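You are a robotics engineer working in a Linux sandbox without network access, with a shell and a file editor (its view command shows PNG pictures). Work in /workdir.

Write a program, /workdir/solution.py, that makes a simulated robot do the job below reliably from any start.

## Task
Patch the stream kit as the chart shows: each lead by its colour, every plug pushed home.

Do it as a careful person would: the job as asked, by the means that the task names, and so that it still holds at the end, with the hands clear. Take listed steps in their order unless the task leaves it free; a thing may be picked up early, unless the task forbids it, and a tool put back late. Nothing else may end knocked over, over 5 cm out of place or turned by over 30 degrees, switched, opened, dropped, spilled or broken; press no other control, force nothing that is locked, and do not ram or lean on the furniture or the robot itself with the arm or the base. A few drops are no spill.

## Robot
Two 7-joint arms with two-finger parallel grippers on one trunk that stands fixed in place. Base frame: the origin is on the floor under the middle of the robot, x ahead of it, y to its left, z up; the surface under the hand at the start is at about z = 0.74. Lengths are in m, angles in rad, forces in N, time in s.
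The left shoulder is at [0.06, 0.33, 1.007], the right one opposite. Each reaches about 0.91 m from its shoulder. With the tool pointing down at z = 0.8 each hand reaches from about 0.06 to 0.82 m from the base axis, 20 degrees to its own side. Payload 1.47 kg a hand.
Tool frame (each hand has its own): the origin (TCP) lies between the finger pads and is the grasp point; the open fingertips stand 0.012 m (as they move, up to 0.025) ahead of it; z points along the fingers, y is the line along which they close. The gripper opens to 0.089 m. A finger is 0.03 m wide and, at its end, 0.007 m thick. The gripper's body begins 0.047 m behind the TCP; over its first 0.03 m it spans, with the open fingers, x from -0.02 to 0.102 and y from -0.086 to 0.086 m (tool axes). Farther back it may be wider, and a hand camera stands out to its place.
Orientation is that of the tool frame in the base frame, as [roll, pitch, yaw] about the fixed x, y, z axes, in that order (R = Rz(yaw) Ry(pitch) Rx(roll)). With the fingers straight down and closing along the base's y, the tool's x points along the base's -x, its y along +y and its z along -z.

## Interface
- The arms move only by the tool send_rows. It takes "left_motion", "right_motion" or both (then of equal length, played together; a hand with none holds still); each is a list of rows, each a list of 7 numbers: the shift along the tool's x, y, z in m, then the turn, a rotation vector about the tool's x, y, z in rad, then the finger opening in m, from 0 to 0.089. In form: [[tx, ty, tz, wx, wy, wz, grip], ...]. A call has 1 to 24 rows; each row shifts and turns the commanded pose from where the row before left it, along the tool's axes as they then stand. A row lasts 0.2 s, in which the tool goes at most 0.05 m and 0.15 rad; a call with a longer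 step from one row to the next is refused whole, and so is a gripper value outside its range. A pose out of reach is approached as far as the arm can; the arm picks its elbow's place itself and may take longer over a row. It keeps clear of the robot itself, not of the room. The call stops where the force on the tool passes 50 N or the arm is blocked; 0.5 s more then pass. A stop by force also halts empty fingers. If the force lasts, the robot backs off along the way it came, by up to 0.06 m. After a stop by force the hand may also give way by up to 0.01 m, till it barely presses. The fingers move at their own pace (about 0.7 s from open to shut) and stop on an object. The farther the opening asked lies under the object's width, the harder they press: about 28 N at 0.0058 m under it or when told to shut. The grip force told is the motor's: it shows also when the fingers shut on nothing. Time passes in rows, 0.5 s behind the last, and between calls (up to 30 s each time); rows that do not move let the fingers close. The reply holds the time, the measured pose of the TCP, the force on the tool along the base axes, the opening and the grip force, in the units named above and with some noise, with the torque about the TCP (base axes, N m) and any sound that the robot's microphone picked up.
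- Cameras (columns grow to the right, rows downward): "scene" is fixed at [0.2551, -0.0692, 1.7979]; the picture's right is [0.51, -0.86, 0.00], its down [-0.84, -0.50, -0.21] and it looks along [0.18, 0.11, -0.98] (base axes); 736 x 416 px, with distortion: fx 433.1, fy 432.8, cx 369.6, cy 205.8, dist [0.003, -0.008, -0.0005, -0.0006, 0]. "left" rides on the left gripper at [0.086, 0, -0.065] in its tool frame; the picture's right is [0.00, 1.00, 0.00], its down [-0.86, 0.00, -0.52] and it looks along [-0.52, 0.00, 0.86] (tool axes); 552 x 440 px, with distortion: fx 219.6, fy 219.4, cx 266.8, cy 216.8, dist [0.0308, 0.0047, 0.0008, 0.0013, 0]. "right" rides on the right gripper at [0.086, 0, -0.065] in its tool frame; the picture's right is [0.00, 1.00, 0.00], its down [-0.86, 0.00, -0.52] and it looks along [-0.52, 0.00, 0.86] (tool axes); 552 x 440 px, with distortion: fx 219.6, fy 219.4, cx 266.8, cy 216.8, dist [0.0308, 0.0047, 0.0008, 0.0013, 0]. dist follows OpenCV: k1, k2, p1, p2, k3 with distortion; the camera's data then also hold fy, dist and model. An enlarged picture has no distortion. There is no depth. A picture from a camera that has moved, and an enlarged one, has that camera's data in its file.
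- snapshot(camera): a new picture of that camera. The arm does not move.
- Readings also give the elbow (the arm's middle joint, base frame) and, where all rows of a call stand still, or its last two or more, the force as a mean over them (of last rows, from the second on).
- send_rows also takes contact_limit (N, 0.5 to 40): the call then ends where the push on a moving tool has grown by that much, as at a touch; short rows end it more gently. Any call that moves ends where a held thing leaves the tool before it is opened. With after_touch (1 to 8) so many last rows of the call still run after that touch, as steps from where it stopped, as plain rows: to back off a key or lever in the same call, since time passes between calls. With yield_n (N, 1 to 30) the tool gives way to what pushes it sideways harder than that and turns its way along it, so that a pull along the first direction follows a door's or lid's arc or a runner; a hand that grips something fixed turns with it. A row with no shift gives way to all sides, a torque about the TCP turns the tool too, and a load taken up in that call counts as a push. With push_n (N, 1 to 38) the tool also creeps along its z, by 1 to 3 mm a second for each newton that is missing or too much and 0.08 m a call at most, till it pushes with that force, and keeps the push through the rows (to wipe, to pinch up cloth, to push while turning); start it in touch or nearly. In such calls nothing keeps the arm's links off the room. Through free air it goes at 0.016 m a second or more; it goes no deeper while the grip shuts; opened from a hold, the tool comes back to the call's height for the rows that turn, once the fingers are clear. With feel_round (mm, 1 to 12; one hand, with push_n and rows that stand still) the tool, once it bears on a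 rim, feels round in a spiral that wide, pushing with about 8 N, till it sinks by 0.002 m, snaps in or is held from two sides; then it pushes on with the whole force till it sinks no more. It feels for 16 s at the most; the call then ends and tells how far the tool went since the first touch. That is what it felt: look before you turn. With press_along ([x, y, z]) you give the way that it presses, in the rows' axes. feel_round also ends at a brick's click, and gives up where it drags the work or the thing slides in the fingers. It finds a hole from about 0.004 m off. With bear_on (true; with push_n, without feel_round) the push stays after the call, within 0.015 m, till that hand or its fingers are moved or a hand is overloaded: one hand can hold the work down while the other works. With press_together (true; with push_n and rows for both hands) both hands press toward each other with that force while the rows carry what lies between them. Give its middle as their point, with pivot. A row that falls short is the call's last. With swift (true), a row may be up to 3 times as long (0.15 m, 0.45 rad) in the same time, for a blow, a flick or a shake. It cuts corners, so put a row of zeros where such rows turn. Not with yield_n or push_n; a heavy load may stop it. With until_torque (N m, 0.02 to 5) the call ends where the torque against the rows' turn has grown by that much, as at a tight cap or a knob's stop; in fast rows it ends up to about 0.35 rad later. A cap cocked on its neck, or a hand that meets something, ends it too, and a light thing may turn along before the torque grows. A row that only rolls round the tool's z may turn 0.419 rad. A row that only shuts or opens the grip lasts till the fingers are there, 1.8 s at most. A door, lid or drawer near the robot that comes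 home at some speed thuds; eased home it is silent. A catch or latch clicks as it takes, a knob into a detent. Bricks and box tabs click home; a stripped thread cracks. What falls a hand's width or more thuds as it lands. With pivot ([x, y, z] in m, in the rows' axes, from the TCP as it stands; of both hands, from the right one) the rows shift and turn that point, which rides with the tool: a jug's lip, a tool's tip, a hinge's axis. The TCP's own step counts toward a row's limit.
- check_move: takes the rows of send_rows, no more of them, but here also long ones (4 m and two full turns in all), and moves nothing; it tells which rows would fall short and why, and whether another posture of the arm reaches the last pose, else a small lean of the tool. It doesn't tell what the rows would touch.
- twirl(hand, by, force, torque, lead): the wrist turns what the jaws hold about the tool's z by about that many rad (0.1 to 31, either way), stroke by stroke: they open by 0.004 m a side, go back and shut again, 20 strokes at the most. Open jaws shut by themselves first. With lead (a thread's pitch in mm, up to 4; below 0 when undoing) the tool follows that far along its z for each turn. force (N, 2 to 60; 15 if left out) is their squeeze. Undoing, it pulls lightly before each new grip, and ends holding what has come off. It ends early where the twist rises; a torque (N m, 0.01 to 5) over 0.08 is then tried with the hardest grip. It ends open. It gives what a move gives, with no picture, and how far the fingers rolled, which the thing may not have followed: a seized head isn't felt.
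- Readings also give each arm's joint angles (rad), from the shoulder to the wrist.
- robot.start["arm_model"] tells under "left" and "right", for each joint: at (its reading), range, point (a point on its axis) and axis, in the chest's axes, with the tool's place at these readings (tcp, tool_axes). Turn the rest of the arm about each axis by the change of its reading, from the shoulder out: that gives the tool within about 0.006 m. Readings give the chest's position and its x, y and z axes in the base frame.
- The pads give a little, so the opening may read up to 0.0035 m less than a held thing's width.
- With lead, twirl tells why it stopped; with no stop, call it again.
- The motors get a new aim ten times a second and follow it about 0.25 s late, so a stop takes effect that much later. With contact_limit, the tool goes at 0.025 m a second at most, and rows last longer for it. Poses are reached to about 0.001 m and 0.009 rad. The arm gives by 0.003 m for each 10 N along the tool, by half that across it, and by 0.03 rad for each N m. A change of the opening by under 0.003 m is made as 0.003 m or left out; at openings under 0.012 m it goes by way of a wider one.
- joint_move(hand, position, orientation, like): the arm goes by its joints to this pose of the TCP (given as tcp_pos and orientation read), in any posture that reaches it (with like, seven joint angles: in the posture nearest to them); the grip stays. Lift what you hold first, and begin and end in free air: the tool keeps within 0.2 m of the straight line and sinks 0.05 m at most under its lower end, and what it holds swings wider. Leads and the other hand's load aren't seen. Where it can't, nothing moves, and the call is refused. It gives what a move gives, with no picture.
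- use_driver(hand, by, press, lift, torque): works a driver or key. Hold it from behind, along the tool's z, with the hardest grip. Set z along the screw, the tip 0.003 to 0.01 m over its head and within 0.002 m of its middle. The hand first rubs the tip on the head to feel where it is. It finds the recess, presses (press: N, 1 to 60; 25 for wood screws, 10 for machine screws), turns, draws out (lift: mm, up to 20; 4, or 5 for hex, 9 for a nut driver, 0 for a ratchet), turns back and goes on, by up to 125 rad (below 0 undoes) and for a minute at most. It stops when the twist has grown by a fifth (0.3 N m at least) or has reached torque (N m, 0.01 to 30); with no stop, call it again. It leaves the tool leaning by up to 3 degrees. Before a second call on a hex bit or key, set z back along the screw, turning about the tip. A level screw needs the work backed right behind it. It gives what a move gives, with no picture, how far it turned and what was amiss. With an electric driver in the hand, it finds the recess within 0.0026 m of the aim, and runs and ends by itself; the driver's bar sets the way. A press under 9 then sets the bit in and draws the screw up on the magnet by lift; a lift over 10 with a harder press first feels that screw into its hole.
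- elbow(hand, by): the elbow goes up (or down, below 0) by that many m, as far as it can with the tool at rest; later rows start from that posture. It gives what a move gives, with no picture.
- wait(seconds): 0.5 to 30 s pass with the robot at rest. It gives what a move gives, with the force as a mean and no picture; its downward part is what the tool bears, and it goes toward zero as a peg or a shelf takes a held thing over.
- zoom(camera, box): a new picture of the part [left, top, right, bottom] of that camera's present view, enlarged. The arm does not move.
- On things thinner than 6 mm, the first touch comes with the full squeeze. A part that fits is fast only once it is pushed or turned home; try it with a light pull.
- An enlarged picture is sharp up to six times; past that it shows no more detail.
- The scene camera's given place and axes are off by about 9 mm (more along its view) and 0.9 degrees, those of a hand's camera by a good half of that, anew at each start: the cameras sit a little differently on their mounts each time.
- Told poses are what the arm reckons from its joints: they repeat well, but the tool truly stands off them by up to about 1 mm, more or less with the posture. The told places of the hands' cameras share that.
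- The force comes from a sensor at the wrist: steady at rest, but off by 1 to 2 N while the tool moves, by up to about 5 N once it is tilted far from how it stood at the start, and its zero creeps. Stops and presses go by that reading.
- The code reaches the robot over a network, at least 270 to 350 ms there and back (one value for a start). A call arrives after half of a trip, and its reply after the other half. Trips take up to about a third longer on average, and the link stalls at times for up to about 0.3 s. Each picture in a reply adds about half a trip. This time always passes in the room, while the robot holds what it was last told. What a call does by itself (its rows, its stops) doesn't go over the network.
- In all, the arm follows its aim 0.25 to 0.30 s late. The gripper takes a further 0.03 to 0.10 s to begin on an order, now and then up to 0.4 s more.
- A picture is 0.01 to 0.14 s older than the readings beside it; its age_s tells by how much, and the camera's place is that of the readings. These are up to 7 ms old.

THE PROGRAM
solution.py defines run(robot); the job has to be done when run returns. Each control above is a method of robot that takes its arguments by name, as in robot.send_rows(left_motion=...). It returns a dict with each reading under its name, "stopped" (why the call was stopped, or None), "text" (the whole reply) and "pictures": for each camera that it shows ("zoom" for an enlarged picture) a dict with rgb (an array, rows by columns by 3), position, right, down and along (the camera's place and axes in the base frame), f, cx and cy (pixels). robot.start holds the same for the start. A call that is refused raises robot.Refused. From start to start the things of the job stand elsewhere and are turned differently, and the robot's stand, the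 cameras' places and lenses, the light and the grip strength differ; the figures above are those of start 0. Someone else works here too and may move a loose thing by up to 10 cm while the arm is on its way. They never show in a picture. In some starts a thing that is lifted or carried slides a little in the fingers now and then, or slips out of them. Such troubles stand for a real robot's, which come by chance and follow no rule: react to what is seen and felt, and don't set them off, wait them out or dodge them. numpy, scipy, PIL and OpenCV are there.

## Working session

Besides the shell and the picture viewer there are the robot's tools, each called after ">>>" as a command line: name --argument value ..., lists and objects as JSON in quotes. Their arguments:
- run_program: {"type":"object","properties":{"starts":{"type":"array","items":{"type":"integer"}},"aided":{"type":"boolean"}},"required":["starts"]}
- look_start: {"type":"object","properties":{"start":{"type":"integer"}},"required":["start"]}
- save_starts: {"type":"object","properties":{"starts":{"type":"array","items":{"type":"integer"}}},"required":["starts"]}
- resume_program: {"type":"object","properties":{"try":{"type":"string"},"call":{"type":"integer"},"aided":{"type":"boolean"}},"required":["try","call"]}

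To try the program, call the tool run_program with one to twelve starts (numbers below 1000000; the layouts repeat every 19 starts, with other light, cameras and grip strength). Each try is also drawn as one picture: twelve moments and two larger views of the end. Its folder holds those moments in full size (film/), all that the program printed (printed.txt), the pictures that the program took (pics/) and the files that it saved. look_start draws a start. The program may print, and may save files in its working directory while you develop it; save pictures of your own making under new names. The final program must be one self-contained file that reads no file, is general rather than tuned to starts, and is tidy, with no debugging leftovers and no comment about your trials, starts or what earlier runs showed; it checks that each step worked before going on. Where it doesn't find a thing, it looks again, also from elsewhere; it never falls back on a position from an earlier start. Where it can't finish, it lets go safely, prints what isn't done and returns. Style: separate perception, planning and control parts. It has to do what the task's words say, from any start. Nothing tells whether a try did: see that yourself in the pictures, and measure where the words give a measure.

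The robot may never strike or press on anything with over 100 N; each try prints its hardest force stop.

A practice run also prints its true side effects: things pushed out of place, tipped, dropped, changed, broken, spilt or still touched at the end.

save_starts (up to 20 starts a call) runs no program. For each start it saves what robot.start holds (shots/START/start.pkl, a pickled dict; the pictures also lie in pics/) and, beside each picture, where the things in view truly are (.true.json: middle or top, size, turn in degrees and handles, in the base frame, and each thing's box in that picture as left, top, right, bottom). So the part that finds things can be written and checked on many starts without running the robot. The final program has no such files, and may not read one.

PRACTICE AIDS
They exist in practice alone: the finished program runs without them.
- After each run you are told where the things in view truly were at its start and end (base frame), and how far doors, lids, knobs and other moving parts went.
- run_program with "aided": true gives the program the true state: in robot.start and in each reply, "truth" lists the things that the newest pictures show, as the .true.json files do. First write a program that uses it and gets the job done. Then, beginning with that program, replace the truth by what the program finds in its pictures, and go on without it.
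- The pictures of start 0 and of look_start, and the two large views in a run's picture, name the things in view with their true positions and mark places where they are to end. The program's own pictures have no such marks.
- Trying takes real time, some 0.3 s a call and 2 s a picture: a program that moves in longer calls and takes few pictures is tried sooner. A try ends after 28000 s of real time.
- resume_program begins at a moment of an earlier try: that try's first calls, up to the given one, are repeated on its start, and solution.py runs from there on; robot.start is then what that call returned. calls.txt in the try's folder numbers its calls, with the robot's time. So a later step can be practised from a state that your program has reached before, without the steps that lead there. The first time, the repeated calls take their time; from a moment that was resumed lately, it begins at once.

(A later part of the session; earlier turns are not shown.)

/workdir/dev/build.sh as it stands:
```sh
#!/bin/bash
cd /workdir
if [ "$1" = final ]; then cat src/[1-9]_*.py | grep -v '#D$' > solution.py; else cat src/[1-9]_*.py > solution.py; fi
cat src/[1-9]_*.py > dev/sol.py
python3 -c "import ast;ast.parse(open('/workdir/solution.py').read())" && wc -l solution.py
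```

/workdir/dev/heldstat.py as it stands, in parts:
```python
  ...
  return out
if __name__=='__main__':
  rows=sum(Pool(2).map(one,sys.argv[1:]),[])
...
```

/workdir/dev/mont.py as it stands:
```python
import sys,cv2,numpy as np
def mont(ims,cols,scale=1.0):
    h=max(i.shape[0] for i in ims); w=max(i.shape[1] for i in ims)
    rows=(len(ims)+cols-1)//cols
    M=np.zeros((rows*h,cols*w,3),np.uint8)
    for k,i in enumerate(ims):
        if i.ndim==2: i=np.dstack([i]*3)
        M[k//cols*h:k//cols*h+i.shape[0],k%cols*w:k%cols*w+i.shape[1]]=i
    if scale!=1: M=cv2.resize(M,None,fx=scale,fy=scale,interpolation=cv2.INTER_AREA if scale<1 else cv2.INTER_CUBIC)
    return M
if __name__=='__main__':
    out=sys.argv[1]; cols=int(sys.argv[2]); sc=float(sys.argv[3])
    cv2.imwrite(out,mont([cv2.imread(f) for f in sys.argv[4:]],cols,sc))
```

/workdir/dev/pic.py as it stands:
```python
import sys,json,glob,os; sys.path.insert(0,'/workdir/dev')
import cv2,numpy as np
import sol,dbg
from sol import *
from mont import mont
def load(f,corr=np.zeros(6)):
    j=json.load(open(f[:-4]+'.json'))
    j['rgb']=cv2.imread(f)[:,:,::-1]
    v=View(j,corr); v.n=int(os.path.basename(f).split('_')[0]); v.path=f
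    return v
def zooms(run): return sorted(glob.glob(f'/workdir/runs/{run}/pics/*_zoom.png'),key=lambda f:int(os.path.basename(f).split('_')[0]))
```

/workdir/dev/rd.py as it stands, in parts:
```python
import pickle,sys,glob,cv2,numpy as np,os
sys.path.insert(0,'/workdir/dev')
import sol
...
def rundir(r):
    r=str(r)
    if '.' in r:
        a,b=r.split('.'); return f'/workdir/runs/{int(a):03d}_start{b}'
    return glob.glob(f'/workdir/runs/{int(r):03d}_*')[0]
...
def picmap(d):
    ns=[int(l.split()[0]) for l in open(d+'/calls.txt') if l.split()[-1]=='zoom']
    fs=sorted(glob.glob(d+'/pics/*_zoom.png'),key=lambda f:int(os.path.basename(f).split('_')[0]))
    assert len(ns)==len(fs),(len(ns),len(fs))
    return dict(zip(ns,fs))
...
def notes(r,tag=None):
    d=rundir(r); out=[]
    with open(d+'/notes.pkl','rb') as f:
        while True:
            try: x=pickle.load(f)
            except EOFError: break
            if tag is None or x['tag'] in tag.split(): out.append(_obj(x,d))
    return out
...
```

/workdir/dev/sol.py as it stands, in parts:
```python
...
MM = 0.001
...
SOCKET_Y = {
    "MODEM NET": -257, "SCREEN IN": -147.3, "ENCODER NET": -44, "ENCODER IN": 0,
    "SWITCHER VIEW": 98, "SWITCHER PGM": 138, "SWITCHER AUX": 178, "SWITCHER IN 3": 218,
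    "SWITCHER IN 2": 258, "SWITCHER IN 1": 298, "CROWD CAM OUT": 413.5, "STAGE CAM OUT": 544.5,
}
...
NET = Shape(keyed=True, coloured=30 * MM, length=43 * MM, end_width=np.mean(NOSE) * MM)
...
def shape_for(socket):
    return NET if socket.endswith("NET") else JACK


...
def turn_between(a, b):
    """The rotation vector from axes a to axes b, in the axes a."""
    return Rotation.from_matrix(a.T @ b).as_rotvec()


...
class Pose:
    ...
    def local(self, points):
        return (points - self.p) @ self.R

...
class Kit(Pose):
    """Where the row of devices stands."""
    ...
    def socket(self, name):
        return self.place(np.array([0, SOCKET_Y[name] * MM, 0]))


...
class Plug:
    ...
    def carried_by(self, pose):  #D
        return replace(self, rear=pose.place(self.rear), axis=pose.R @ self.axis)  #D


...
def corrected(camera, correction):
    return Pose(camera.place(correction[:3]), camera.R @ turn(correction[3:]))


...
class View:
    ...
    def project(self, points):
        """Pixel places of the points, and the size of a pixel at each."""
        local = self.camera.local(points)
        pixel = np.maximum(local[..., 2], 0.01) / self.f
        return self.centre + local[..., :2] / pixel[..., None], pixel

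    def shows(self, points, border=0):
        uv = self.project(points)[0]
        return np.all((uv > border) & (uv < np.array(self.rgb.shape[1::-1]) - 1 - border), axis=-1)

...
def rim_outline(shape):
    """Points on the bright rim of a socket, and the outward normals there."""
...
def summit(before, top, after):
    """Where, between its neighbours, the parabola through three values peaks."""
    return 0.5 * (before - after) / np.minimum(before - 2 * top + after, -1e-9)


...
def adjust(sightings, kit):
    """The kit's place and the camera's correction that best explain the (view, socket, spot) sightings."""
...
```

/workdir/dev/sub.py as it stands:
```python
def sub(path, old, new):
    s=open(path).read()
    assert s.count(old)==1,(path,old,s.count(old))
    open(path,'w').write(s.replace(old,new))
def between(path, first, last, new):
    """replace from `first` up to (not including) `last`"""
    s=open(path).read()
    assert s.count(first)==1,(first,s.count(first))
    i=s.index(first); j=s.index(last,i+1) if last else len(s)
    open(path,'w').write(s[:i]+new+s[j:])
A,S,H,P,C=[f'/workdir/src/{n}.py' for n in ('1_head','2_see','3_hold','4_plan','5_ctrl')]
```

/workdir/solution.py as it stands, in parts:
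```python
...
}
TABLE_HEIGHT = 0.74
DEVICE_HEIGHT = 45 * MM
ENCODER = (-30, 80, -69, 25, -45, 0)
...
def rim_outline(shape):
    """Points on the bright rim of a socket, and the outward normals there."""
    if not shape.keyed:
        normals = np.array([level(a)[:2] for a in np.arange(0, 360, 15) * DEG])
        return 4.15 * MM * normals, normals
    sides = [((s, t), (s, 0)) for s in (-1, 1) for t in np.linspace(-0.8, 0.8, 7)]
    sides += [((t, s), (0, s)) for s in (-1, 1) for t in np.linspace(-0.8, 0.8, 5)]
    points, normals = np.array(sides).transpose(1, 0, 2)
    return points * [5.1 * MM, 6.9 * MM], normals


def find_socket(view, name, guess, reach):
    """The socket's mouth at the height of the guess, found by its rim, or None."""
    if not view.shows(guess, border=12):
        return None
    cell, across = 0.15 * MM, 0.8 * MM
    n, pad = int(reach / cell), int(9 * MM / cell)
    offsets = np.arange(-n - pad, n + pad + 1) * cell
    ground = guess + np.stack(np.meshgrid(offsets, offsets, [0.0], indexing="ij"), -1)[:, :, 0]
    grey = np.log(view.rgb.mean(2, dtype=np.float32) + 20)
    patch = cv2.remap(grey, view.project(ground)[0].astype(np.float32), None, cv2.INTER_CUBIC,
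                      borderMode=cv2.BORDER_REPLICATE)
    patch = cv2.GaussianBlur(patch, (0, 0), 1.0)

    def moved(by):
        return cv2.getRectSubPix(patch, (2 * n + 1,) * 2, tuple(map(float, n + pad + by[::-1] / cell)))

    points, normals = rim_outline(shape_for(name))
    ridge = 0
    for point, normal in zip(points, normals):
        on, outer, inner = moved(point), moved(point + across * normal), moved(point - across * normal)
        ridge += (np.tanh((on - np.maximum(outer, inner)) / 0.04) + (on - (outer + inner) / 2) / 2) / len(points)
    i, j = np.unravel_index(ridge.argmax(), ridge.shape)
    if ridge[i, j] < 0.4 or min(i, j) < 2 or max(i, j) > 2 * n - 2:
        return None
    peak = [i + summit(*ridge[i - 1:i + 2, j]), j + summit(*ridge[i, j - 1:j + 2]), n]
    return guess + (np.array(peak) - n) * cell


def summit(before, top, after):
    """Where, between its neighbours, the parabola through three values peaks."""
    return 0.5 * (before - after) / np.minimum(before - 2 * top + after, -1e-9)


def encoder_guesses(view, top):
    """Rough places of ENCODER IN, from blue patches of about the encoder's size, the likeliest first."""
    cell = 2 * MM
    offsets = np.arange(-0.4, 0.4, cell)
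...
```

View /workdir/v/a.png

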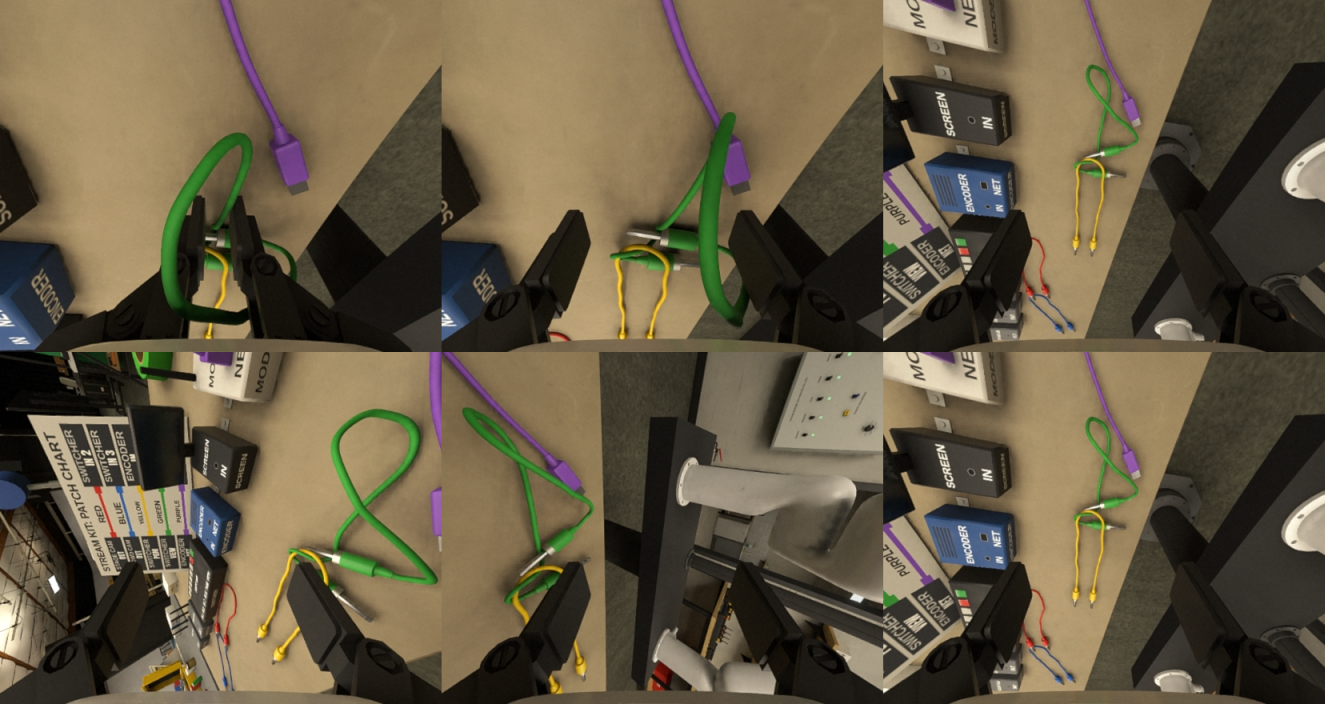

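```bash
cd /workdir; cat > dev/caldata.py <<'E'
"""calibration pictures of all runs: list of (run, side, views), with the layout's true kit"""
import sys; sys.path.insert(0,'/workdir/dev')
from pic import *
import rd,pickle,functools
@functools.lru_cache(None)
def true_kit(start):
    lay=start%19
    for d in sorted(glob.glob(f'/workdir/runs/02[34]_start{lay}')):
        k=[x for x in rd.notes(d.split('/')[-1].replace('_start','.').lstrip('0'),'cal')][0]['kit']
        return Kit(np.array([round((k.p[0]-0.012)/0.05)*0.05+0.012, round((k.p[1]+0.0283)/0.05)*0.05-0.0283, 0.785]),np.eye(3))
def cal_views(run):
    vs=[load(f) for f in zooms(run)[:30]]
    vs=[v for v in vs if abs(v.f/ (219.6*552/170)-1)<0.07][:18]
    return {'right':vs[:9],'left':vs[9:18]}
if __name__=='__main__':
    for s in range(19): print(s,true_kit(s).p)
E
python3 dev/caldata.py; cat > /tmp/t.py <<'E'
import sys; sys.path.insert(0,'/workdir/dev')
from caldata import *
ims=[]
for run,side in [('025_start27','right'),('025_start26','left'),('025_start19','right'),('025_start22','left'),('025_start34','right')]:
    kit=true_kit(int(run.split('start')[1])); n=0
    for v in cal_views(run)[side]:
        for name in SOCKET_Y:
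            g=kit.socket(name)
            if v.shows(g,30) and n<14:
                o=np.arange(-14,14,0.25)*MM
                ground=g+np.stack(np.meshgrid(o,o,[0.0],indexing='ij'),-1)[:,:,0]
                ims.append(cv2.remap(v.rgb[:,:,::-1],v.project(ground)[0].astype(np.float32),None,cv2.INTER_CUBIC)); n+=1
    while len(ims)%14: ims.append(ims[0]*0)
cv2.imwrite('v/a.png',mont(ims,14))
E
python3 /tmp/t.py
```

```text
0 [ 0.562  -0.1783  0.785 ]
1 [ 0.612  -0.1283  0.785 ]
2 [ 0.462  -0.1783  0.785 ]
3 [ 0.562  -0.0283  0.785 ]
4 [ 0.462  -0.1783  0.785 ]
5 [ 0.612  -0.1283  0.785 ]
6 [ 0.462  -0.1283  0.785 ]
7 [ 0.462  -0.1783  0.785 ]
8 [ 0.562  -0.1783  0.785 ]
9 [ 0.462  -0.2283  0.785 ]
10 [ 0.462  -0.2283  0.785 ]
11 [ 0.562  -0.0783  0.785 ]
12 [ 0.512  -0.1783  0.785 ]
13 [ 0.612  -0.1783  0.785 ]
14 [ 0.562  -0.0783  0.785 ]
15 [ 0.512  -0.1283  0.785 ]
16 [ 0.512  -0.0283  0.785 ]
17 [ 0.512  -0.2283  0.785 ]
18 [ 0.512  -0.0783  0.785 ]
```

View /workdir/v/a.png

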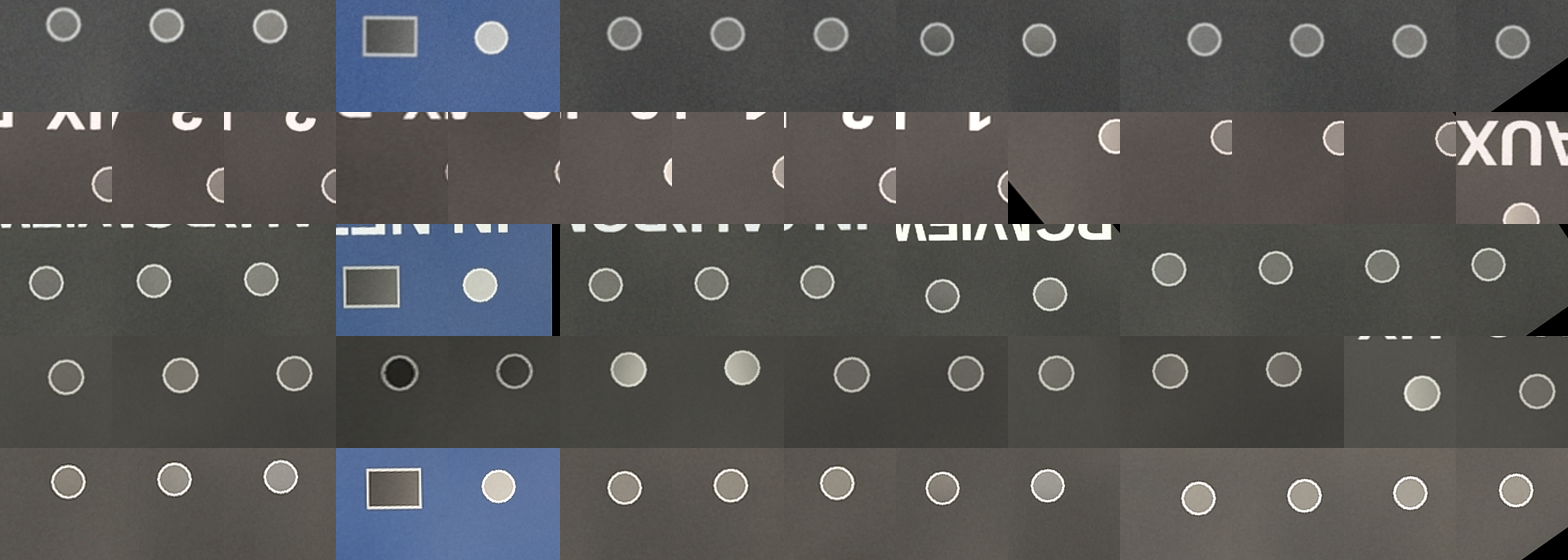

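```bash
cd /workdir; cat > dev/socktest.py <<'E'
import sys; sys.path.insert(0,'/workdir/dev')
from caldata import *
def maps(view,name,guess,reach,offs):
    cell=0.15*MM
    n,pad=int(reach/cell),int(12*MM/cell)
    offsets=np.arange(-n-pad,n+pad+1)*cell
    ground=guess+np.stack(np.meshgrid(offsets,offsets,[0.0],indexing="ij"),-1)[:,:,0]
    grey=np.log(view.rgb.mean(2,dtype=np.float32)+20)
    patch=cv2.remap(grey,view.project(ground)[0].astype(np.float32),None,cv2.INTER_CUBIC,borderMode=cv2.BORDER_REPLICATE)
    patch=cv2.GaussianBlur(patch,(0,0),1.0)
    moved=lambda by: cv2.getRectSubPix(patch,(2*n+1,)*2,tuple(map(float,n+pad+by[::-1]/cell)))
    pts,nrm=rim_outline(shape_for(name))
    return [np.array([moved(p+o*MM*q) for p,q in zip(pts,nrm)]) for o in offs],n,cell
def old(view,name,guess,reach):
    (on,outer,inner),n,cell=maps(view,name,guess,reach,(0,0.8,-0.8))
    return (np.tanh((on-np.maximum(outer,inner))/0.04)+(on-(outer+inner)/2)/2).mean(0),n,cell
def new(view,name,guess,reach):
    (core,inner,on,outer,near,far),n,cell=maps(view,name,guess,reach,(-2,-0.8,0,0.8,1.6,3.5))
    s=np.tanh((on-outer)/0.06)-np.tanh(np.abs(far-near)/0.2)-np.tanh(np.abs(core-inner)/0.6)+0.5*np.tanh((on-inner)/0.1)+(on-(outer+inner)/2)/2
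    return s.mean(0),n,cell
def peak(m,n,cell,guess):
    i,j=np.unravel_index(m.argmax(),m.shape)
    if min(i,j)<2 or max(i,j)>2*n-2: return guess+np.array([i-n,j-n,0])*cell,m[i,j]
    return guess+(np.array([i+summit(*m[i-1:i+2,j]),j+summit(*m[i,j-1:j+2]),n])-n)*cell,m[i,j]
def solve(run,side):
    """ground truth correction by a wide search + consensus"""
    kit=true_kit(int(run.split('start')[1])); vs=cal_views(run)[side]
    if len(vs)<9: return None
    corr=np.zeros(6)
    for reach in (19,6):
        s=[]
        for v in vs:
            v.camera=corrected(v.told,corr)
            for name in SOCKET_Y:
                if v.shows(kit.socket(name),30):
                    p,sc=peak(*new(v,name,kit.socket(name),reach*MM),kit.socket(name))
                    if sc>0.7: s.append((v,name,p))
        kit,corr=adjust(s,kit)
    return kit,corr
if __name__=='__main__':
    out={}
    runs=[os.path.basename(d) for d in sorted(glob.glob('/workdir/runs/02[45]_*'))+sorted(glob.glob('/workdir/runs/023_start[135-9]'))]
    for run in runs[int(sys.argv[1])::2]:
        for side in ('right','left'):
            r=solve(run,side)
            if r: out[run,side]=(r[0].p,r[0].R,r[1]); print(run,side,((r[0].p-true_kit(int(run.split('start')[1])).p)/MM).round(1),round(r[0].yaw*1000,1),(r[1]/MM).round(1),flush=True)
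    pickle.dump(out,open(f'/workdir/dev/caltruth{sys.argv[1]}.pkl','wb'))
E
(python3 dev/socktest.py 0 > /tmp/c0.txt 2>&1 & python3 dev/socktest.py 1 > /tmp/c1.txt 2>&1; wait); cat /tmp/c0.txt /tmp/c1.txt | sort
```

```text
023_start1 left [-0.1  1.3  0. ] -0.1 [-1.5 -0.4  8.4 -1.1 -3.4  8.2]
023_start1 right [ 0.5 -0.1  0.1] -0.3 [ -4.9  -3.4  -2.3 -12.4   6.8   7.3]
023_start3 left [ 0.9 -0.1  0. ] 0.6 [-2.5  0.2  0.6  1.5  5.6 11.2]
023_start3 right [0.6 0.4 0.1] -0.3 [-0.7  0.9 -2.1 -1.8  4.1  1.8]
023_start5 left [-0.5 -0.7  0. ] -1.0 [-0.4 -3.1  6.2  0.2 -4.4 -5.4]
023_start5 right [-0.1  0.   0.1] 0.8 [ 0.7  1.  -0.2 -1.5 -7.8  2.8]
023_start6 left [0.5 1.3 0. ] 0.1 [ 5.  -2.8 -2.  -7.   1.4 -6.9]
023_start6 right [-0.6 -0.   0.1] -1.3 [-6.2 -2.3 -2.4 -6.7  4.  -3.7]
023_start7 left [ 0.6 -0.1  0. ] 1.8 [-2.1  1.8  7.  -4.   0.6 -3.5]
023_start7 right [0.5 0.1 0.1] 0.7 [-1.8  5.6 -5.1 -5.5 -6.4  1.8]
023_start8 left [ 0.5 -1.2  0.1] -0.2 [  3.3   7.3  -1.1   3.2 -12.5   3.5]
023_start8 right [0.7 0.7 0.1] -0.5 [  0.8   0.2  -9.3 -13.6   3.9   7.1]
023_start9 left [ 0.9  0.3 -0. ] 0.4 [ 1.4 -1.3  6.9  8.6 -0.9  0.4]
023_start9 right [0.8 0.6 0.2] -1.8 [ 1.2  0.5  3.6 -3.4 11.4  3.2]
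024_start0 left [-0.6  1.9 -0.3] 1.1 [ 5.9  2.4 -0.2  5.5 -1.2 -9.4]
024_start0 right [0.6 0.8 0.1] -0.6 [-3.6 -3.1 -4.4 -3.7 -1.7  3.7]
024_start10 left [0.9 0.6 0.1] 2.9 [-5.7 -5.5 -1.1  0.2 -6.8 -9.4]
024_start10 right [ 0.6  0.3 -0. ] 0.8 [  1.4   1.5   9.9   6.8 -14.5  -5. ]
024_start11 left [-0.5  1.3  0. ] -0.3 [ 2.6  2.3 -3.7 -0.8  6.9 -5.5]
024_start11 right [ 0.4 -0.2  0.2] -1.0 [ 0.3 -5.8 -0.2 -1.5 12.4 -2.4]
024_start12 left [-1.1 -0.9  0.2] -1.9 [ 3.5  3.3  4.2 -4.6  2.5 -3.9]
024_start12 right [0.5 0.3 0.1] 3.2 [ 2.3  1.  11.2 -5.4 -4.6 -4.2]
024_start13 left [-0.5  1.3 -0. ] 0.1 [-1.2  1.9 -9.6 -2.2  8.1  2.4]
024_start13 right [-0.7  1.4  0.1] 1.3 [-1.1 -2.1  5.1 -8.6 -8.3  1.4]
024_start14 left [-0.3  1.4  0.2] -1.1 [-1.9  0.1 -2.7 -4.9 -3.8  3.3]
024_start14 right [-0.1  0.1  0.1] -0.9 [ 1.6 -0.7  6.9 -6.2 -8.5 -4.1]
024_start15 left [ 0.7  1.3 -0. ] 0.1 [-3.7 -0.8  0.9 -6.6  0.9  2.4]
024_start15 right [-0.2  0.9 -0. ] 0.6 [ 4.6 -1.3  2.5  7.5  3.3  4. ]
024_start16 left [-0.8 -1.2 -0.1] 0.4 [ 1.8  5.6 11.1 10.1 -0.9  8.5]
024_start16 right [-0.3 -0.4  0. ] -0.7 [-0.5  5.8 -1.8 -6.5 -1.6  3.9]
024_start17 left [-0.8  1.8  0. ] 0.6 [ 4.4 -5.4  0.9 -4.8  2.  -1.2]
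024_start17 right [ 0.9  0.6 -0. ] -0.5 [-2.1 -5.4 -6.6  3.4 -6.8  7.9]
024_start18 left [1. 2. 0.] 1.5 [-1.  -0.5  0.7 -9.  -7.7 -6.4]
024_start18 right [0.2 0.3 0.1] 1.1 [ 4.6 -1.1  4.4 -4.6 -5.4  0.2]
024_start2 left [-0.7  1.1  0.1] -0.7 [-1.4 -0.5 11.2  1.  -3.6  4.8]
024_start2 right [1.4 1.1 0.5] -2.6 [  1.7  -0.4   1.7 -14.5  -7.2   3.7]
024_start4 left [ 0.7 -0.5 -0. ] -0.0 [ 1.4 -1.8  4.5 -2.6  3.4  1.7]
024_start4 right [ 0.  -0.3 -0.8] -2.4 [-4.9 -0.6 -0.5  1.6  7.1 -1.2]
025_start19 left [-1.3  0.7 -0. ] -0.7 [-2.8  6.2  0.4 -7.2 -1.9 16.3]
025_start19 right [-0.2  0.4  0.1] -0.6 [-2.5 -2.4 -9.  -1.2 -4.8  9.5]
025_start20 left [-0.9  0.7 -0. ] -0.4 [  0.8  -1.2 -12.4  -1.   -3.5  11.1]
025_start20 right [ 0.6 -0.7 -0.2] -8.1 [-1.7  0.1 -1.4  4.5 -0.1 15.2]
025_start21 left [ 0.9 -0.2  0.2] -1.9 [-2.5  1.5 -4.9 -5.6 -2.3  0.2]
025_start21 right [0.2 0.5 0. ] -2.2 [ 2.8  5.4 -7.1  4.5 -1.4 -2.8]
025_start22 left [1.  0.6 0.1] -0.1 [  8.6   1.9   3.6   5.8 -10.9   6.4]
025_start22 right [0.1 0.  0.1] -1.4 [ 4.3  4.   7.   2.3  2.1 -3.2]
025_start23 left [-1.4  0.7  0. ] -0.8 [ 7.9  0.3  2.2  1.  -0.  -3.9]
025_start23 right [-0.9  0.1  0.5] 1.3 [ 2.9  3.5 -9.3  1.4 -2.6 -3.6]
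025_start24 left [0.1 1.1 0.1] 0.3 [ 0.  -5.8  3.7 -2.7 -4.9 -3.7]
025_start24 right [0.3 0.2 0.3] 0.4 [ 1.4  2.5 -7.9 -6.1 -3.6 11.9]
025_start25 left [ 0.4 -1.5  0.1] -1.1 [  1.2  -4.7 -13.3  -2.8  -4.   -2. ]
025_start25 right [ 0.7 -0.3  0.2] 0.5 [-4.6  2.8  4.8  2.7 -3.5  0.5]
025_start26 left [-0.8  0.2  0. ] 0.9 [-1.9 11.5  8.6 -0.9 -2.3 -6.9]
025_start26 right [-0.2 -0.6  0.1] -0.5 [ 2.   1.6  9.6  6.5  1.6 -5.3]
025_start27 right [0.3 0.6 0. ] 0.0 [  1.4   3.  -14.1  -5.5   6.3  -2.3]
025_start28 left [ 0.  0. -0.] 1.2 [  3.6  -4.6  -3.1 -16.9  10.3  -8.7]
025_start28 right [0.8 0.4 0.1] 1.8 [ 1.6  0.5 -0.1 -3.2 -4.8 -4.7]
025_start32 left [-0.4  0.6  0. ] 0.6 [-1.1 -2.4  1.6 -5.2 -0.9 -1.8]
025_start32 right [-1.8 -0.5  0. ] -7.0 [-4.7  2.1  1.4  0.5  7.7 -3.3]
025_start34 left [-0.8 -0.1  0.1] -0.5 [-0.1 -0.1  8.8  2.6  6.8  6.1]
025_start34 right [ 0. -0.  0.] 0.7 [ 2.   1.6 -9.3 -5.9 -3.5 16.3]
```

```bash
cd /workdir; cat > dev/sockeval.py <<'E'
import sys; sys.path.insert(0,'/workdir/dev')
from socktest import *
T=pickle.load(open(f'/workdir/dev/caltruth{sys.argv[1]}.pkl','rb'))
rows=[]
for (run,side),(p,R,corr) in T.items():
    kit=Kit(p,R)
    for k,v in enumerate(cal_views(run)[side]):
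        v.camera=corrected(v.told,corr)
        names=[n for n in SOCKET_Y if v.shows(kit.socket(n),12)]
        for name in names:
            g=kit.socket(name); r=[run,side,v.n,name]
            for det in (old,new):
                q,sc=peak(*det(v,name,g,1.5*MM),g); r+=[sc,np.linalg.norm(q-g)/MM]
            if name==names[len(names)//2] and k%2==0:
                m,n,cell=new(v,name,g,30*MM)
                ii,jj=np.mgrid[:2*n+1,:2*n+1]
                for o in SOCKET_Y:
                    m[np.hypot((ii-n)*cell,(jj-n)*cell-(SOCKET_Y[o]-SOCKET_Y[name])*MM)<4*MM]=-9
                i,j=np.unravel_index(m.argmax(),m.shape); r+=[m.max(),(i-n)*0.15,(j-n)*0.15]
            else: r+=[np.nan]*3
            rows.append(r)
pickle.dump(rows,open(f'/tmp/se{sys.argv[1]}.pkl','wb'))
E
(python3 dev/sockeval.py 0 & python3 dev/sockeval.py 1; wait); cat > /tmp/t.py <<'E'
import pickle,numpy as np
rows=sum([pickle.load(open(f'/tmp/se{i}.pkl','rb')) for i in (0,1)],[])
a=np.array([r[4:] for r in rows],float); print(len(a))
pc=[0,0.5,2,5,25,50,75,95,99,100]
for i,n in enumerate(['old score','old res','new score','new res','false']): print(n,np.nanpercentile(a[:,i],pc).round(2))
for k in np.argsort(a[:,2])[:15]: print(rows[k][:4],a[k].round(2))
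print()
for k in np.argsort(-np.nan_to_num(a[:,4],nan=-9))[:8]: print(rows[k][:4],a[k].round(2))
E
python3 /tmp/t.py
```

```text
1546
old score [-0.23  0.    0.41  0.99  1.26  1.3   1.33  1.39  1.43  1.64]
old res [0.01 0.01 0.03 0.05 0.08 0.15 0.26 0.54 1.5  2.12]
new score [0.86 0.93 1.08 1.27 1.6  1.68 1.73 1.76 1.78 1.83]
new res [0.01 0.01 0.03 0.04 0.08 0.15 0.26 0.54 1.5  1.68]
false [0.11 0.11 0.12 0.13 0.17 0.2  0.23 0.28 0.31 0.34]
['023_start3', 'left', 50, 'SWITCHER AUX'] [1.22 0.13 0.86 0.26  nan  nan  nan]
['025_start23', 'left', 57, 'SWITCHER IN 2'] [-0.19  1.71  0.88  0.3    nan   nan   nan]
['024_start4', 'left', 42, 'SWITCHER AUX'] [1.22 0.19 0.88 0.27  nan  nan  nan]
['025_start20', 'right', 18, 'ENCODER IN'] [-0.19  2.12  0.88  0.26   nan   nan   nan]
['025_start19', 'left', 42, 'SWITCHER AUX'] [1.18 0.28 0.89 0.36  nan  nan  nan]
['024_start15', 'left', 41, 'SWITCHER AUX'] [1.2  0.42 0.89 0.36  nan  nan  nan]
['025_start23', 'right', 18, 'ENCODER IN'] [-0.23  2.12  0.9   0.27   nan   nan   nan]
['025_start23', 'left', 47, 'SWITCHER PGM'] [-0.11  0.2   0.92  0.06   nan   nan   nan]
['025_start20', 'left', 57, 'SWITCHER IN 2'] [-0.04  0.26  0.93  0.35   nan   nan   nan]
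['024_start17', 'right', 18, 'ENCODER IN'] [-0.22  2.12  0.93  0.36   nan   nan   nan]
['023_start3', 'left', 65, 'SWITCHER IN 2'] [0.02 0.34 0.97 0.09  nan  nan  nan]
['025_start20', 'left', 42, 'SWITCHER IN 1'] [-0.01  0.22  0.98  0.1    nan   nan   nan]
['025_start21', 'right', 19, 'ENCODER IN'] [-0.09  0.15  0.99  0.31   nan   nan   nan]
['024_start0', 'left', 52, 'STAGE CAM OUT'] [0.45 1.57 1.   1.53  nan  nan  nan]
['025_start19', 'left', 57, 'SWITCHER IN 2'] [0.11 0.46 1.03 0.38  nan  nan  nan]

['025_start26', 'left', 55, 'SWITCHER IN 3'] [ 1.4   0.04  1.78  0.01  0.34  6.15 -4.8 ]
['025_start24', 'left', 39, 'SWITCHER IN 3'] [1.33 0.28 1.66 0.3  0.32 4.5  6.3 ]
['024_start15', 'right', 30, 'SWITCHER PGM'] [  1.37   0.09   1.68   0.07   0.32  25.05 -22.95]
['025_start19', 'right', 35, 'SWITCHER AUX'] [ 1.34  0.1   1.73  0.09  0.31  4.65 -6.15]
['025_start32', 'left', 53, 'SWITCHER IN 2'] [  1.33   0.14   1.64   0.12   0.3    1.8  -24.75]
['024_start12', 'right', 21, 'SWITCHER AUX'] [ 1.33  0.19  1.73  0.17  0.3   4.5  -6.15]
['025_start23', 'left', 50, 'SWITCHER IN 2'] [1.33 0.01 1.67 0.06 0.3  4.8  6.15]
['025_start34', 'right', 35, 'SWITCHER AUX'] [ 1.34  0.07  1.69  0.04  0.3   7.65 -1.05]
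```

```bash
cd /workdir; cat > dev/sockeval2.py <<'E'
import sys; sys.path.insert(0,'/workdir/dev')
from socktest import *
rows=[]
for r in sys.argv[2:]:
    pm=rd.picmap(rd.rundir(r)); corr={}
    for x in rd.notes(r,'held'):
        h=x['held'].carried_by(x['hand']); kit=x['kit']
        if h.axis[2]>-0.9: continue
        name=min(SOCKET_Y,key=lambda n:np.linalg.norm(kit.socket(n)-h.tip)); g=kit.socket(name)
        v=x['view']; kind='over'
        if np.linalg.norm((h.tip-g)[:2])>0.012:
            if v.n+1 not in pm: continue
            c=np.r_[v.told.local(v.camera.p),turn_between(v.told.R,v.camera.R)]
            v=load(pm[v.n+1],c); kind='before'
        if not v.shows(g,12): rows.append([r,v.n,name,kind]+[np.nan]*5); continue
        qo,so=peak(*old(v,name,g,4*MM),g); qn,sn=peak(*new(v,name,g,4*MM),g)
        rows.append([r,v.n,name,kind,so,sn,np.linalg.norm(qo-qn)/MM,np.linalg.norm(qo-g)/MM,np.linalg.norm(qn-g)/MM])
pickle.dump(rows,open(f'/tmp/sf{sys.argv[1]}.pkl','wb'))
E
(python3 dev/sockeval2.py 0 24.0 24.2 24.4 24.10 24.11 24.12 & python3 dev/sockeval2.py 1 24.13 24.14 24.15 24.16 24.17 24.18; wait); cat > /tmp/t.py <<'E'
import pickle,numpy as np
rows=sum([pickle.load(open(f'/tmp/sf{i}.pkl','rb')) for i in (0,1)],[])
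pc=[0,2,5,25,50,75,95,100]
for kind in ('before','over'):
  for grp in ('MODEM NET','ENCODER NET','other'):
    rs=[r for r in rows if r[3]==kind and (r[2]==grp or grp=='other' and not r[2].endswith('NET'))]
    a=np.array([r[4:] for r in rs],float); print(kind,grp,len(a),np.isnan(a[:,0]).sum())
    for i,n in enumerate(['old score','new score','diff','old off','new off']): print('   ',n,np.nanpercentile(a[:,i],pc).round(2))
for r in rows:
    if r[5]<0.8 or r[6]>0.3: print(r[:4],np.round(r[4:],2))
E
python3 /tmp/t.py
```

```text
before MODEM NET 12 0
    old score [-0.02 -0.01 -0.    0.01  0.03  0.07  0.15  0.15]
    new score [-0.28 -0.27 -0.27 -0.18 -0.17 -0.13 -0.08 -0.04]
    diff [0.15 0.56 1.17 2.56 6.73 7.37 8.38 8.76]
    old off [2.41 2.5  2.62 3.12 3.58 4.33 4.61 4.73]
    new off [3.95 4.06 4.22 4.58 4.91 5.52 5.52 5.52]
before ENCODER NET 12 0
    old score [1.34 1.34 1.34 1.37 1.42 1.46 1.48 1.49]
    new score [1.19 1.21 1.24 1.43 1.58 1.63 1.73 1.8 ]
    diff [0.01 0.01 0.01 0.02 0.08 0.13 0.17 0.17]
    old off [0.24 0.26 0.3  0.5  0.98 1.31 1.44 1.48]
    new off [0.22 0.23 0.25 0.51 1.03 1.19 1.46 1.56]
before other 106 0
    old score [0.51 0.74 0.83 1.31 1.4  1.44 1.48 1.53]
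    new score [0.24 0.56 0.67 1.67 1.74 1.81 1.87 1.92]
    diff [0.   0.   0.   0.01 0.01 0.02 0.08 0.24]
    old off [0.03 0.04 0.15 0.35 0.5  0.75 1.29 2.7 ]
    new off [0.01 0.04 0.14 0.35 0.51 0.72 1.28 2.7 ]
over MODEM NET 12 0
    old score [-0.05 -0.05 -0.04 -0.02 -0.    0.    0.05  0.09]
    new score [-0.34 -0.33 -0.33 -0.29 -0.25 -0.19 -0.15 -0.14]
    diff [0.05 0.39 0.91 1.8  5.77 6.82 8.44 9.08]
    old off [2.38 2.51 2.71 3.13 3.69 4.33 4.72 4.9 ]
    new off [2.62 2.71 2.83 3.15 4.42 4.86 5.2  5.41]
over ENCODER NET 12 0
    old score [1.28 1.28 1.29 1.32 1.38 1.42 1.45 1.45]
    new score [0.97 0.99 1.02 1.22 1.38 1.49 1.57 1.64]
    diff [0.01 0.01 0.02 0.04 0.11 0.12 0.15 0.16]
    old off [0.2  0.21 0.21 0.48 0.79 1.3  1.73 1.9 ]
    new off [0.17 0.17 0.18 0.36 0.73 1.39 1.66 1.75]
over other 106 102
    old score [1.33 1.33 1.34 1.34 1.38 1.45 1.5  1.52]
    new score [1.65 1.66 1.66 1.68 1.71 1.73 1.73 1.73]
    diff [0.01 0.01 0.01 0.01 0.02 0.02 0.02 0.02]
    old off [0.2  0.21 0.22 0.29 0.49 0.67 0.69 0.69]
    new off [0.21 0.21 0.22 0.28 0.5  0.69 0.7  0.7 ]
['24.0', 113, 'MODEM NET', 'before'] [ 0.09 -0.13  2.01  2.9   4.66]
['24.0', 94, 'MODEM NET', 'over'] [ 0.01 -0.19  7.91  3.55  4.38]
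['24.2', 90, 'MODEM NET', 'before'] [-0.02 -0.17  0.15  4.5   4.58]
['24.2', 74, 'MODEM NET', 'over'] [-0.02 -0.17  6.71  4.57  5.41]
['24.4', 90, 'MODEM NET', 'before'] [ 0.05 -0.28  6.55  4.43  4.58]
['24.4', 74, 'MODEM NET', 'over'] [-0.05 -0.34  0.05  2.99  3.  ]
['24.10', 90, 'MODEM NET', 'before'] [ 0.01 -0.19  8.07  3.73  4.45]
['24.10', 74, 'MODEM NET', 'over'] [-0.04 -0.3   6.11  3.04  3.07]
['24.11', 116, 'MODEM NET', 'before'] [ 0.02 -0.18  8.76  3.24  5.52]
['24.11', 95, 'MODEM NET', 'over'] [-0.04 -0.32  3.92  2.38  3.18]
['24.12', 91, 'MODEM NET', 'before'] [ 0.03 -0.04  6.16  3.57  5.52]
['24.12', 74, 'MODEM NET', 'over'] [ 0.09 -0.14  1.81  3.83  5.01]
['24.13', 120, 'MODEM NET', 'before'] [ 0.02 -0.14  2.37  3.19  5.52]
['24.13', 100, 'MODEM NET', 'over'] [ 0.03 -0.22  5.43  4.43  2.62]
['24.13', 251, 'SCREEN IN', 'before'] [0.51 0.55 0.24 0.34 0.35]
['24.14', 90, 'MODEM NET', 'before'] [ 0.01 -0.17  7.41  4.3   3.95]
['24.14', 74, 'MODEM NET', 'over'] [-0.   -0.28  1.62  3.15  4.45]
['24.15', 89, 'MODEM NET', 'before'] [ 0.15 -0.12  2.62  2.41  5.01]
['24.15', 73, 'MODEM NET', 'over'] [-0.   -0.24  9.08  4.3   4.8 ]
['24.15', 563, 'SWITCHER IN 2', 'before'] [0.82 0.67 0.06 0.76 0.73]
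['24.15', 717, 'SWITCHER IN 2', 'before'] [0.86 0.64 0.08 0.43 0.48]
['24.15', 770, 'SWITCHER IN 2', 'before'] [0.92 0.72 0.03 0.31 0.29]
['24.15', 851, 'SWITCHER IN 2', 'before'] [0.77 0.67 0.15 0.72 0.6 ]
['24.15', 903, 'SWITCHER IN 2', 'before'] [0.88 0.57 0.05 0.9  0.85]
['24.15', 983, 'SWITCHER IN 2', 'before'] [0.73 0.24 0.18 0.64 0.46]
['24.15', 1035, 'SWITCHER IN 2', 'before'] [0.59 0.25 0.07 0.41 0.34]
['24.16', 95, 'MODEM NET', 'before'] [ 0.07 -0.11  7.36  3.6   5.41]
['24.16', 80, 'MODEM NET', 'over'] [-0.02 -0.16  7.15  4.9   5.02]
['24.17', 90, 'MODEM NET', 'before'] [ 0.14 -0.17  7.    2.79  5.52]
['24.17', 74, 'MODEM NET', 'over'] [-0.   -0.28  6.14  4.14  4.31]
['24.18', 89, 'MODEM NET', 'before'] [ 0.01 -0.27  6.9   4.73  4.8 ]
['24.18', 74, 'MODEM NET', 'over'] [ 0.   -0.27  1.74  3.36  4.66]
```

```bash
cd /workdir; cat > /tmp/t.py <<'E'
import sys; sys.path.insert(0,'/workdir/dev')
from socktest import *
ims=[];raw=[]
for r in '24.0 24.2 24.4 24.10 24.11 24.12 24.13 24.14 24.15 24.16 24.17 24.18'.split():
    pm=rd.picmap(rd.rundir(r)); k=0
    for x in rd.notes(r,'held'):
        h=x['held'].carried_by(x['hand']); kit=x['kit']
        if h.axis[2]>-0.9: continue
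        name=min(SOCKET_Y,key=lambda n:np.linalg.norm(kit.socket(n)-h.tip)); g=kit.socket(name)
        if name!='MODEM NET' or k>1: continue
        v=x['view']; k+=1
        if np.linalg.norm((h.tip-g)[:2])>0.012:
            c=np.r_[v.told.local(v.camera.p),turn_between(v.told.R,v.camera.R)]
            v=load(pm[v.n+1],c)
        if len(raw)<3: raw.append(v.rgb[:,:,::-1])
        o=np.arange(-14,14,0.14)*MM
        ground=g+np.stack(np.meshgrid(o,o,[0.0],indexing='ij'),-1)[:,:,0]
        ims.append(cv2.remap(np.ascontiguousarray(v.rgb[:,:,::-1]),v.project(ground)[0].astype(np.float32),None,cv2.INTER_CUBIC))
a=mont(ims,8); b=mont(raw,3); 
cv2.imwrite('v/a.png',np.vstack([a,b[:,:1600]]))
E
python3 /tmp/t.py
```

```text
(no output)
```

View /workdir/v/a.png

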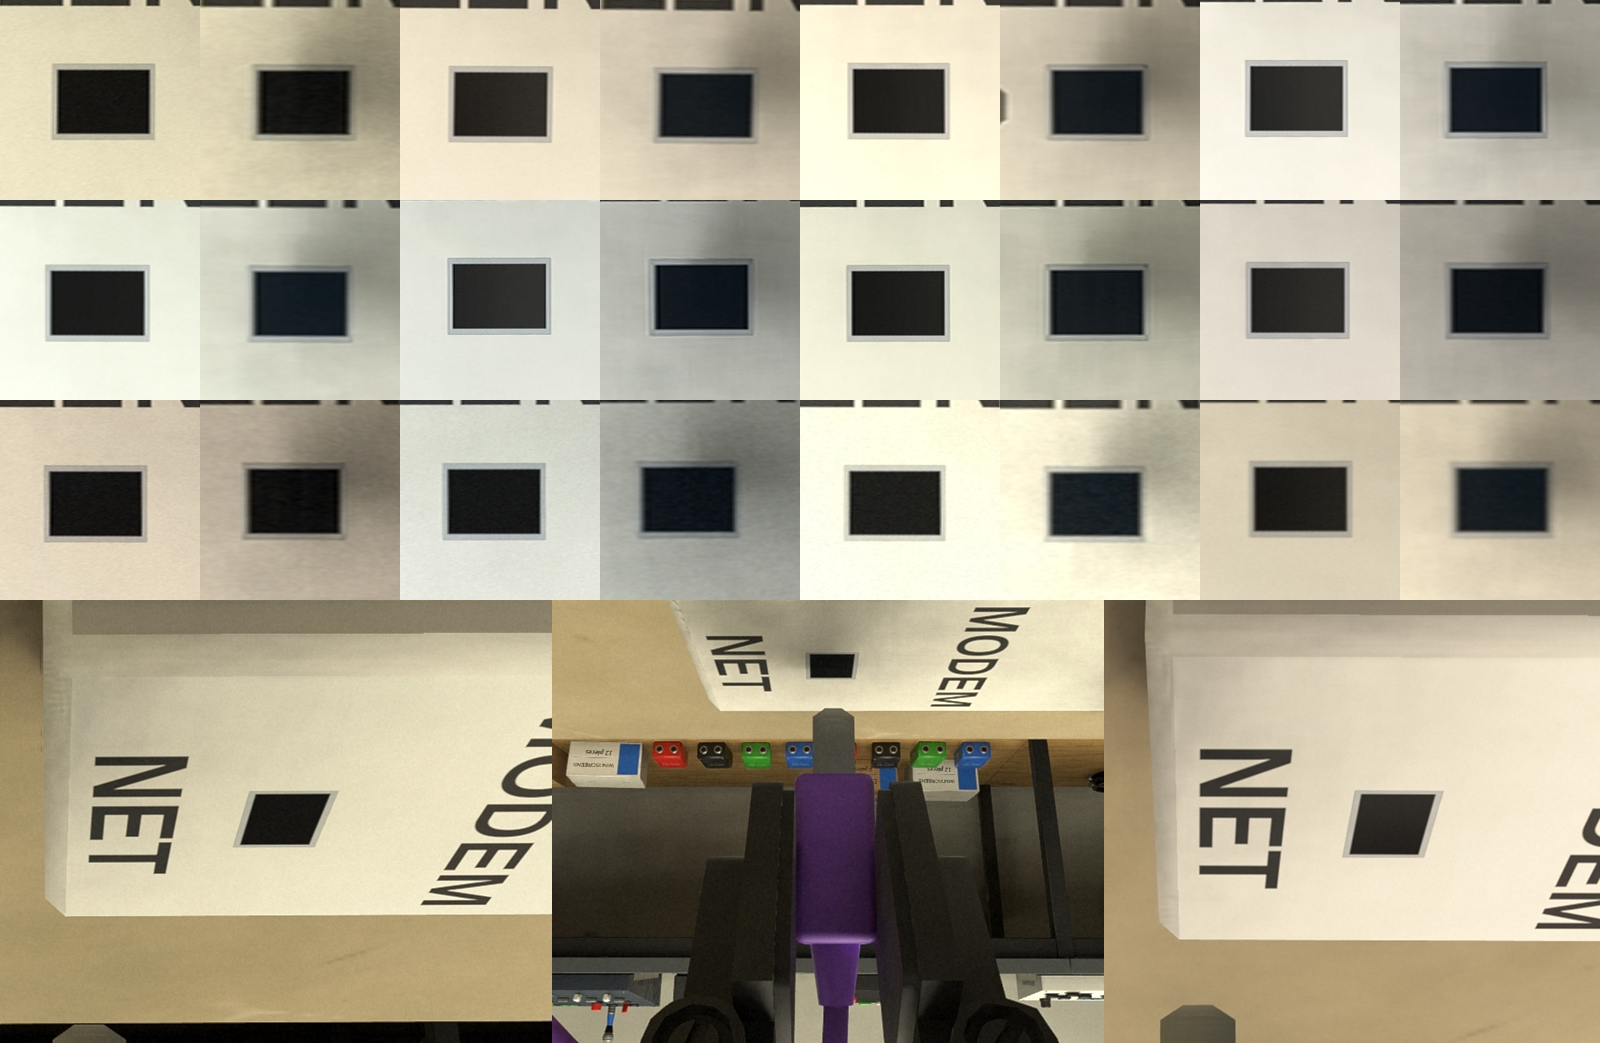

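```bash
cd /workdir; cat > /tmp/e4.py <<'E'
import sys; sys.path.insert(0,'/workdir/dev')
from sub import *
between(S,"def find_socket(view, name, guess, reach):","def summit(",'''def find_socket(view, name, guess, reach):
    """The socket's mouth at the height of the guess, or None.

    Its rim is brighter than a dark case, or else than the hole, and all is plain within and around it.
    """
    if not view.shows(guess, border=12):
        return None
    cell = 0.15 * MM
    n, pad = int(reach / cell), int(12 * MM / cell)
    offsets = np.arange(-n - pad, n + pad + 1) * cell
    ground = guess + np.stack(np.meshgrid(offsets, offsets, [0.0], indexing="ij"), -1)[:, :, 0]
    grey = np.log(view.rgb.mean(2, dtype=np.float32) + 20)
    patch = cv2.remap(grey, view.project(ground)[0].astype(np.float32), None, cv2.INTER_CUBIC,
                      borderMode=cv2.BORDER_REPLICATE)
    patch = cv2.GaussianBlur(patch, (0, 0), 1.0)

    def moved(by):
        return cv2.getRectSubPix(patch, (2 * n + 1,) * 2, tuple(map(float, n + pad + by[::-1] / cell)))

    points, normals = rim_outline(shape_for(name))
    match = 0
    for point, normal in zip(points, normals):
        core, inner, on, outer, near, far = (moved(point + out * MM * normal) for out in (-2, -0.8, 0, 0.8, 1.6, 3.5))
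        if name in ON_WHITE_CASE:
            outer = inner
        rim = np.tanh((on - outer) / 0.06) + np.tanh((on - inner) / 0.1) / 2 + (on - (outer + inner) / 2) / 2
        match += (rim - np.tanh(np.abs(far - near) / 0.2) - np.tanh(np.abs(core - inner) / 0.6)) / len(points)
    i, j = np.unravel_index(match.argmax(), match.shape)
    say('      socket', name, round(float(match[i, j]), 2), (np.array([i, j]) - n) * cell / MM)  #D
    if match[i, j] < 0.6 or min(i, j) < 2 or max(i, j) > 2 * n - 2:
        return None
    peak = [i + summit(*match[i - 1:i + 2, j]), j + summit(*match[i, j - 1:j + 2]), n]
    return guess + (np.array(peak) - n) * cell


''')
sub(A,'''TABLE_HEIGHT = 0.74
''','''ON_WHITE_CASE = {"MODEM NET"}
TABLE_HEIGHT = 0.74
''')
sub(S,'"""Points on the bright rim of a socket','"""Points on the rim of a socket')
E
python3 /tmp/e4.py; dev/build.sh; cp dev/final_025.py solution.py; cat > /tmp/t.py <<'E'
import sys; sys.path.insert(0,'/workdir/dev')
from socktest import *
dbg.QUIET[0]=False
for r in '24.0 24.2 24.4 24.10 24.11 24.12 24.13 24.14 24.15 24.16 24.17 24.18'.split():
    pm=rd.picmap(rd.rundir(r)); k=0
    for x in rd.notes(r,'held'):
        h=x['held'].carried_by(x['hand']); kit=x['kit']
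        if h.axis[2]>-0.9: continue
        name=min(SOCKET_Y,key=lambda n:np.linalg.norm(kit.socket(n)-h.tip)); g=kit.socket(name)
        if name!='MODEM NET' or k>1: continue
        v=x['view']; k+=1
        if np.linalg.norm((h.tip-g)[:2])>0.012:
            c=np.r_[v.told.local(v.camera.p),turn_between(v.told.R,v.camera.R)]
            v=load(pm[v.n+1],c)
        find_socket(v,name,g,0.012)
E
python3 /tmp/t.py
```

```text
1871 solution.py
      socket MODEM NET 1.78 [0.15 0.45]
      socket MODEM NET 1.34 [0.45 0.75]
      socket MODEM NET 1.74 [0.6 0. ]
      socket MODEM NET 1.42 [0.45 0.9 ]
      socket MODEM NET 1.73 [ 0.15 -0.15]
      socket MODEM NET 1.35 [ 0.15 -0.6 ]
      socket MODEM NET 1.89 [-0.3 -0.6]
      socket MODEM NET 1.61 [ 0.  -0.6]
      socket MODEM NET 1.88 [ 0.3  -0.45]
      socket MODEM NET 1.52 [0.45 0.  ]
      socket MODEM NET 1.91 [-0.6 -0.3]
      socket MODEM NET 1.87 [-0.45  0.15]
      socket MODEM NET 1.92 [ 0.45 -0.3 ]
      socket MODEM NET 1.78 [ 0.3  -0.45]
      socket MODEM NET 1.84 [ 0.   -0.45]
      socket MODEM NET 1.55 [ 0.   -0.45]
      socket MODEM NET 1.86 [ 0.45 -0.75]
      socket MODEM NET 1.53 [ 0.15 -1.05]
      socket MODEM NET 1.89 [ 0.15 -0.9 ]
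      socket MODEM NET 1.54 [-0.15 -1.8 ]
      socket MODEM NET 1.6 [ 0.6  -0.75]
      socket MODEM NET 1.26 [ 0.75 -1.05]
      socket MODEM NET 1.61 [-0.15  0.  ]
      socket MODEM NET 1.24 [-0.45 -0.15]
```

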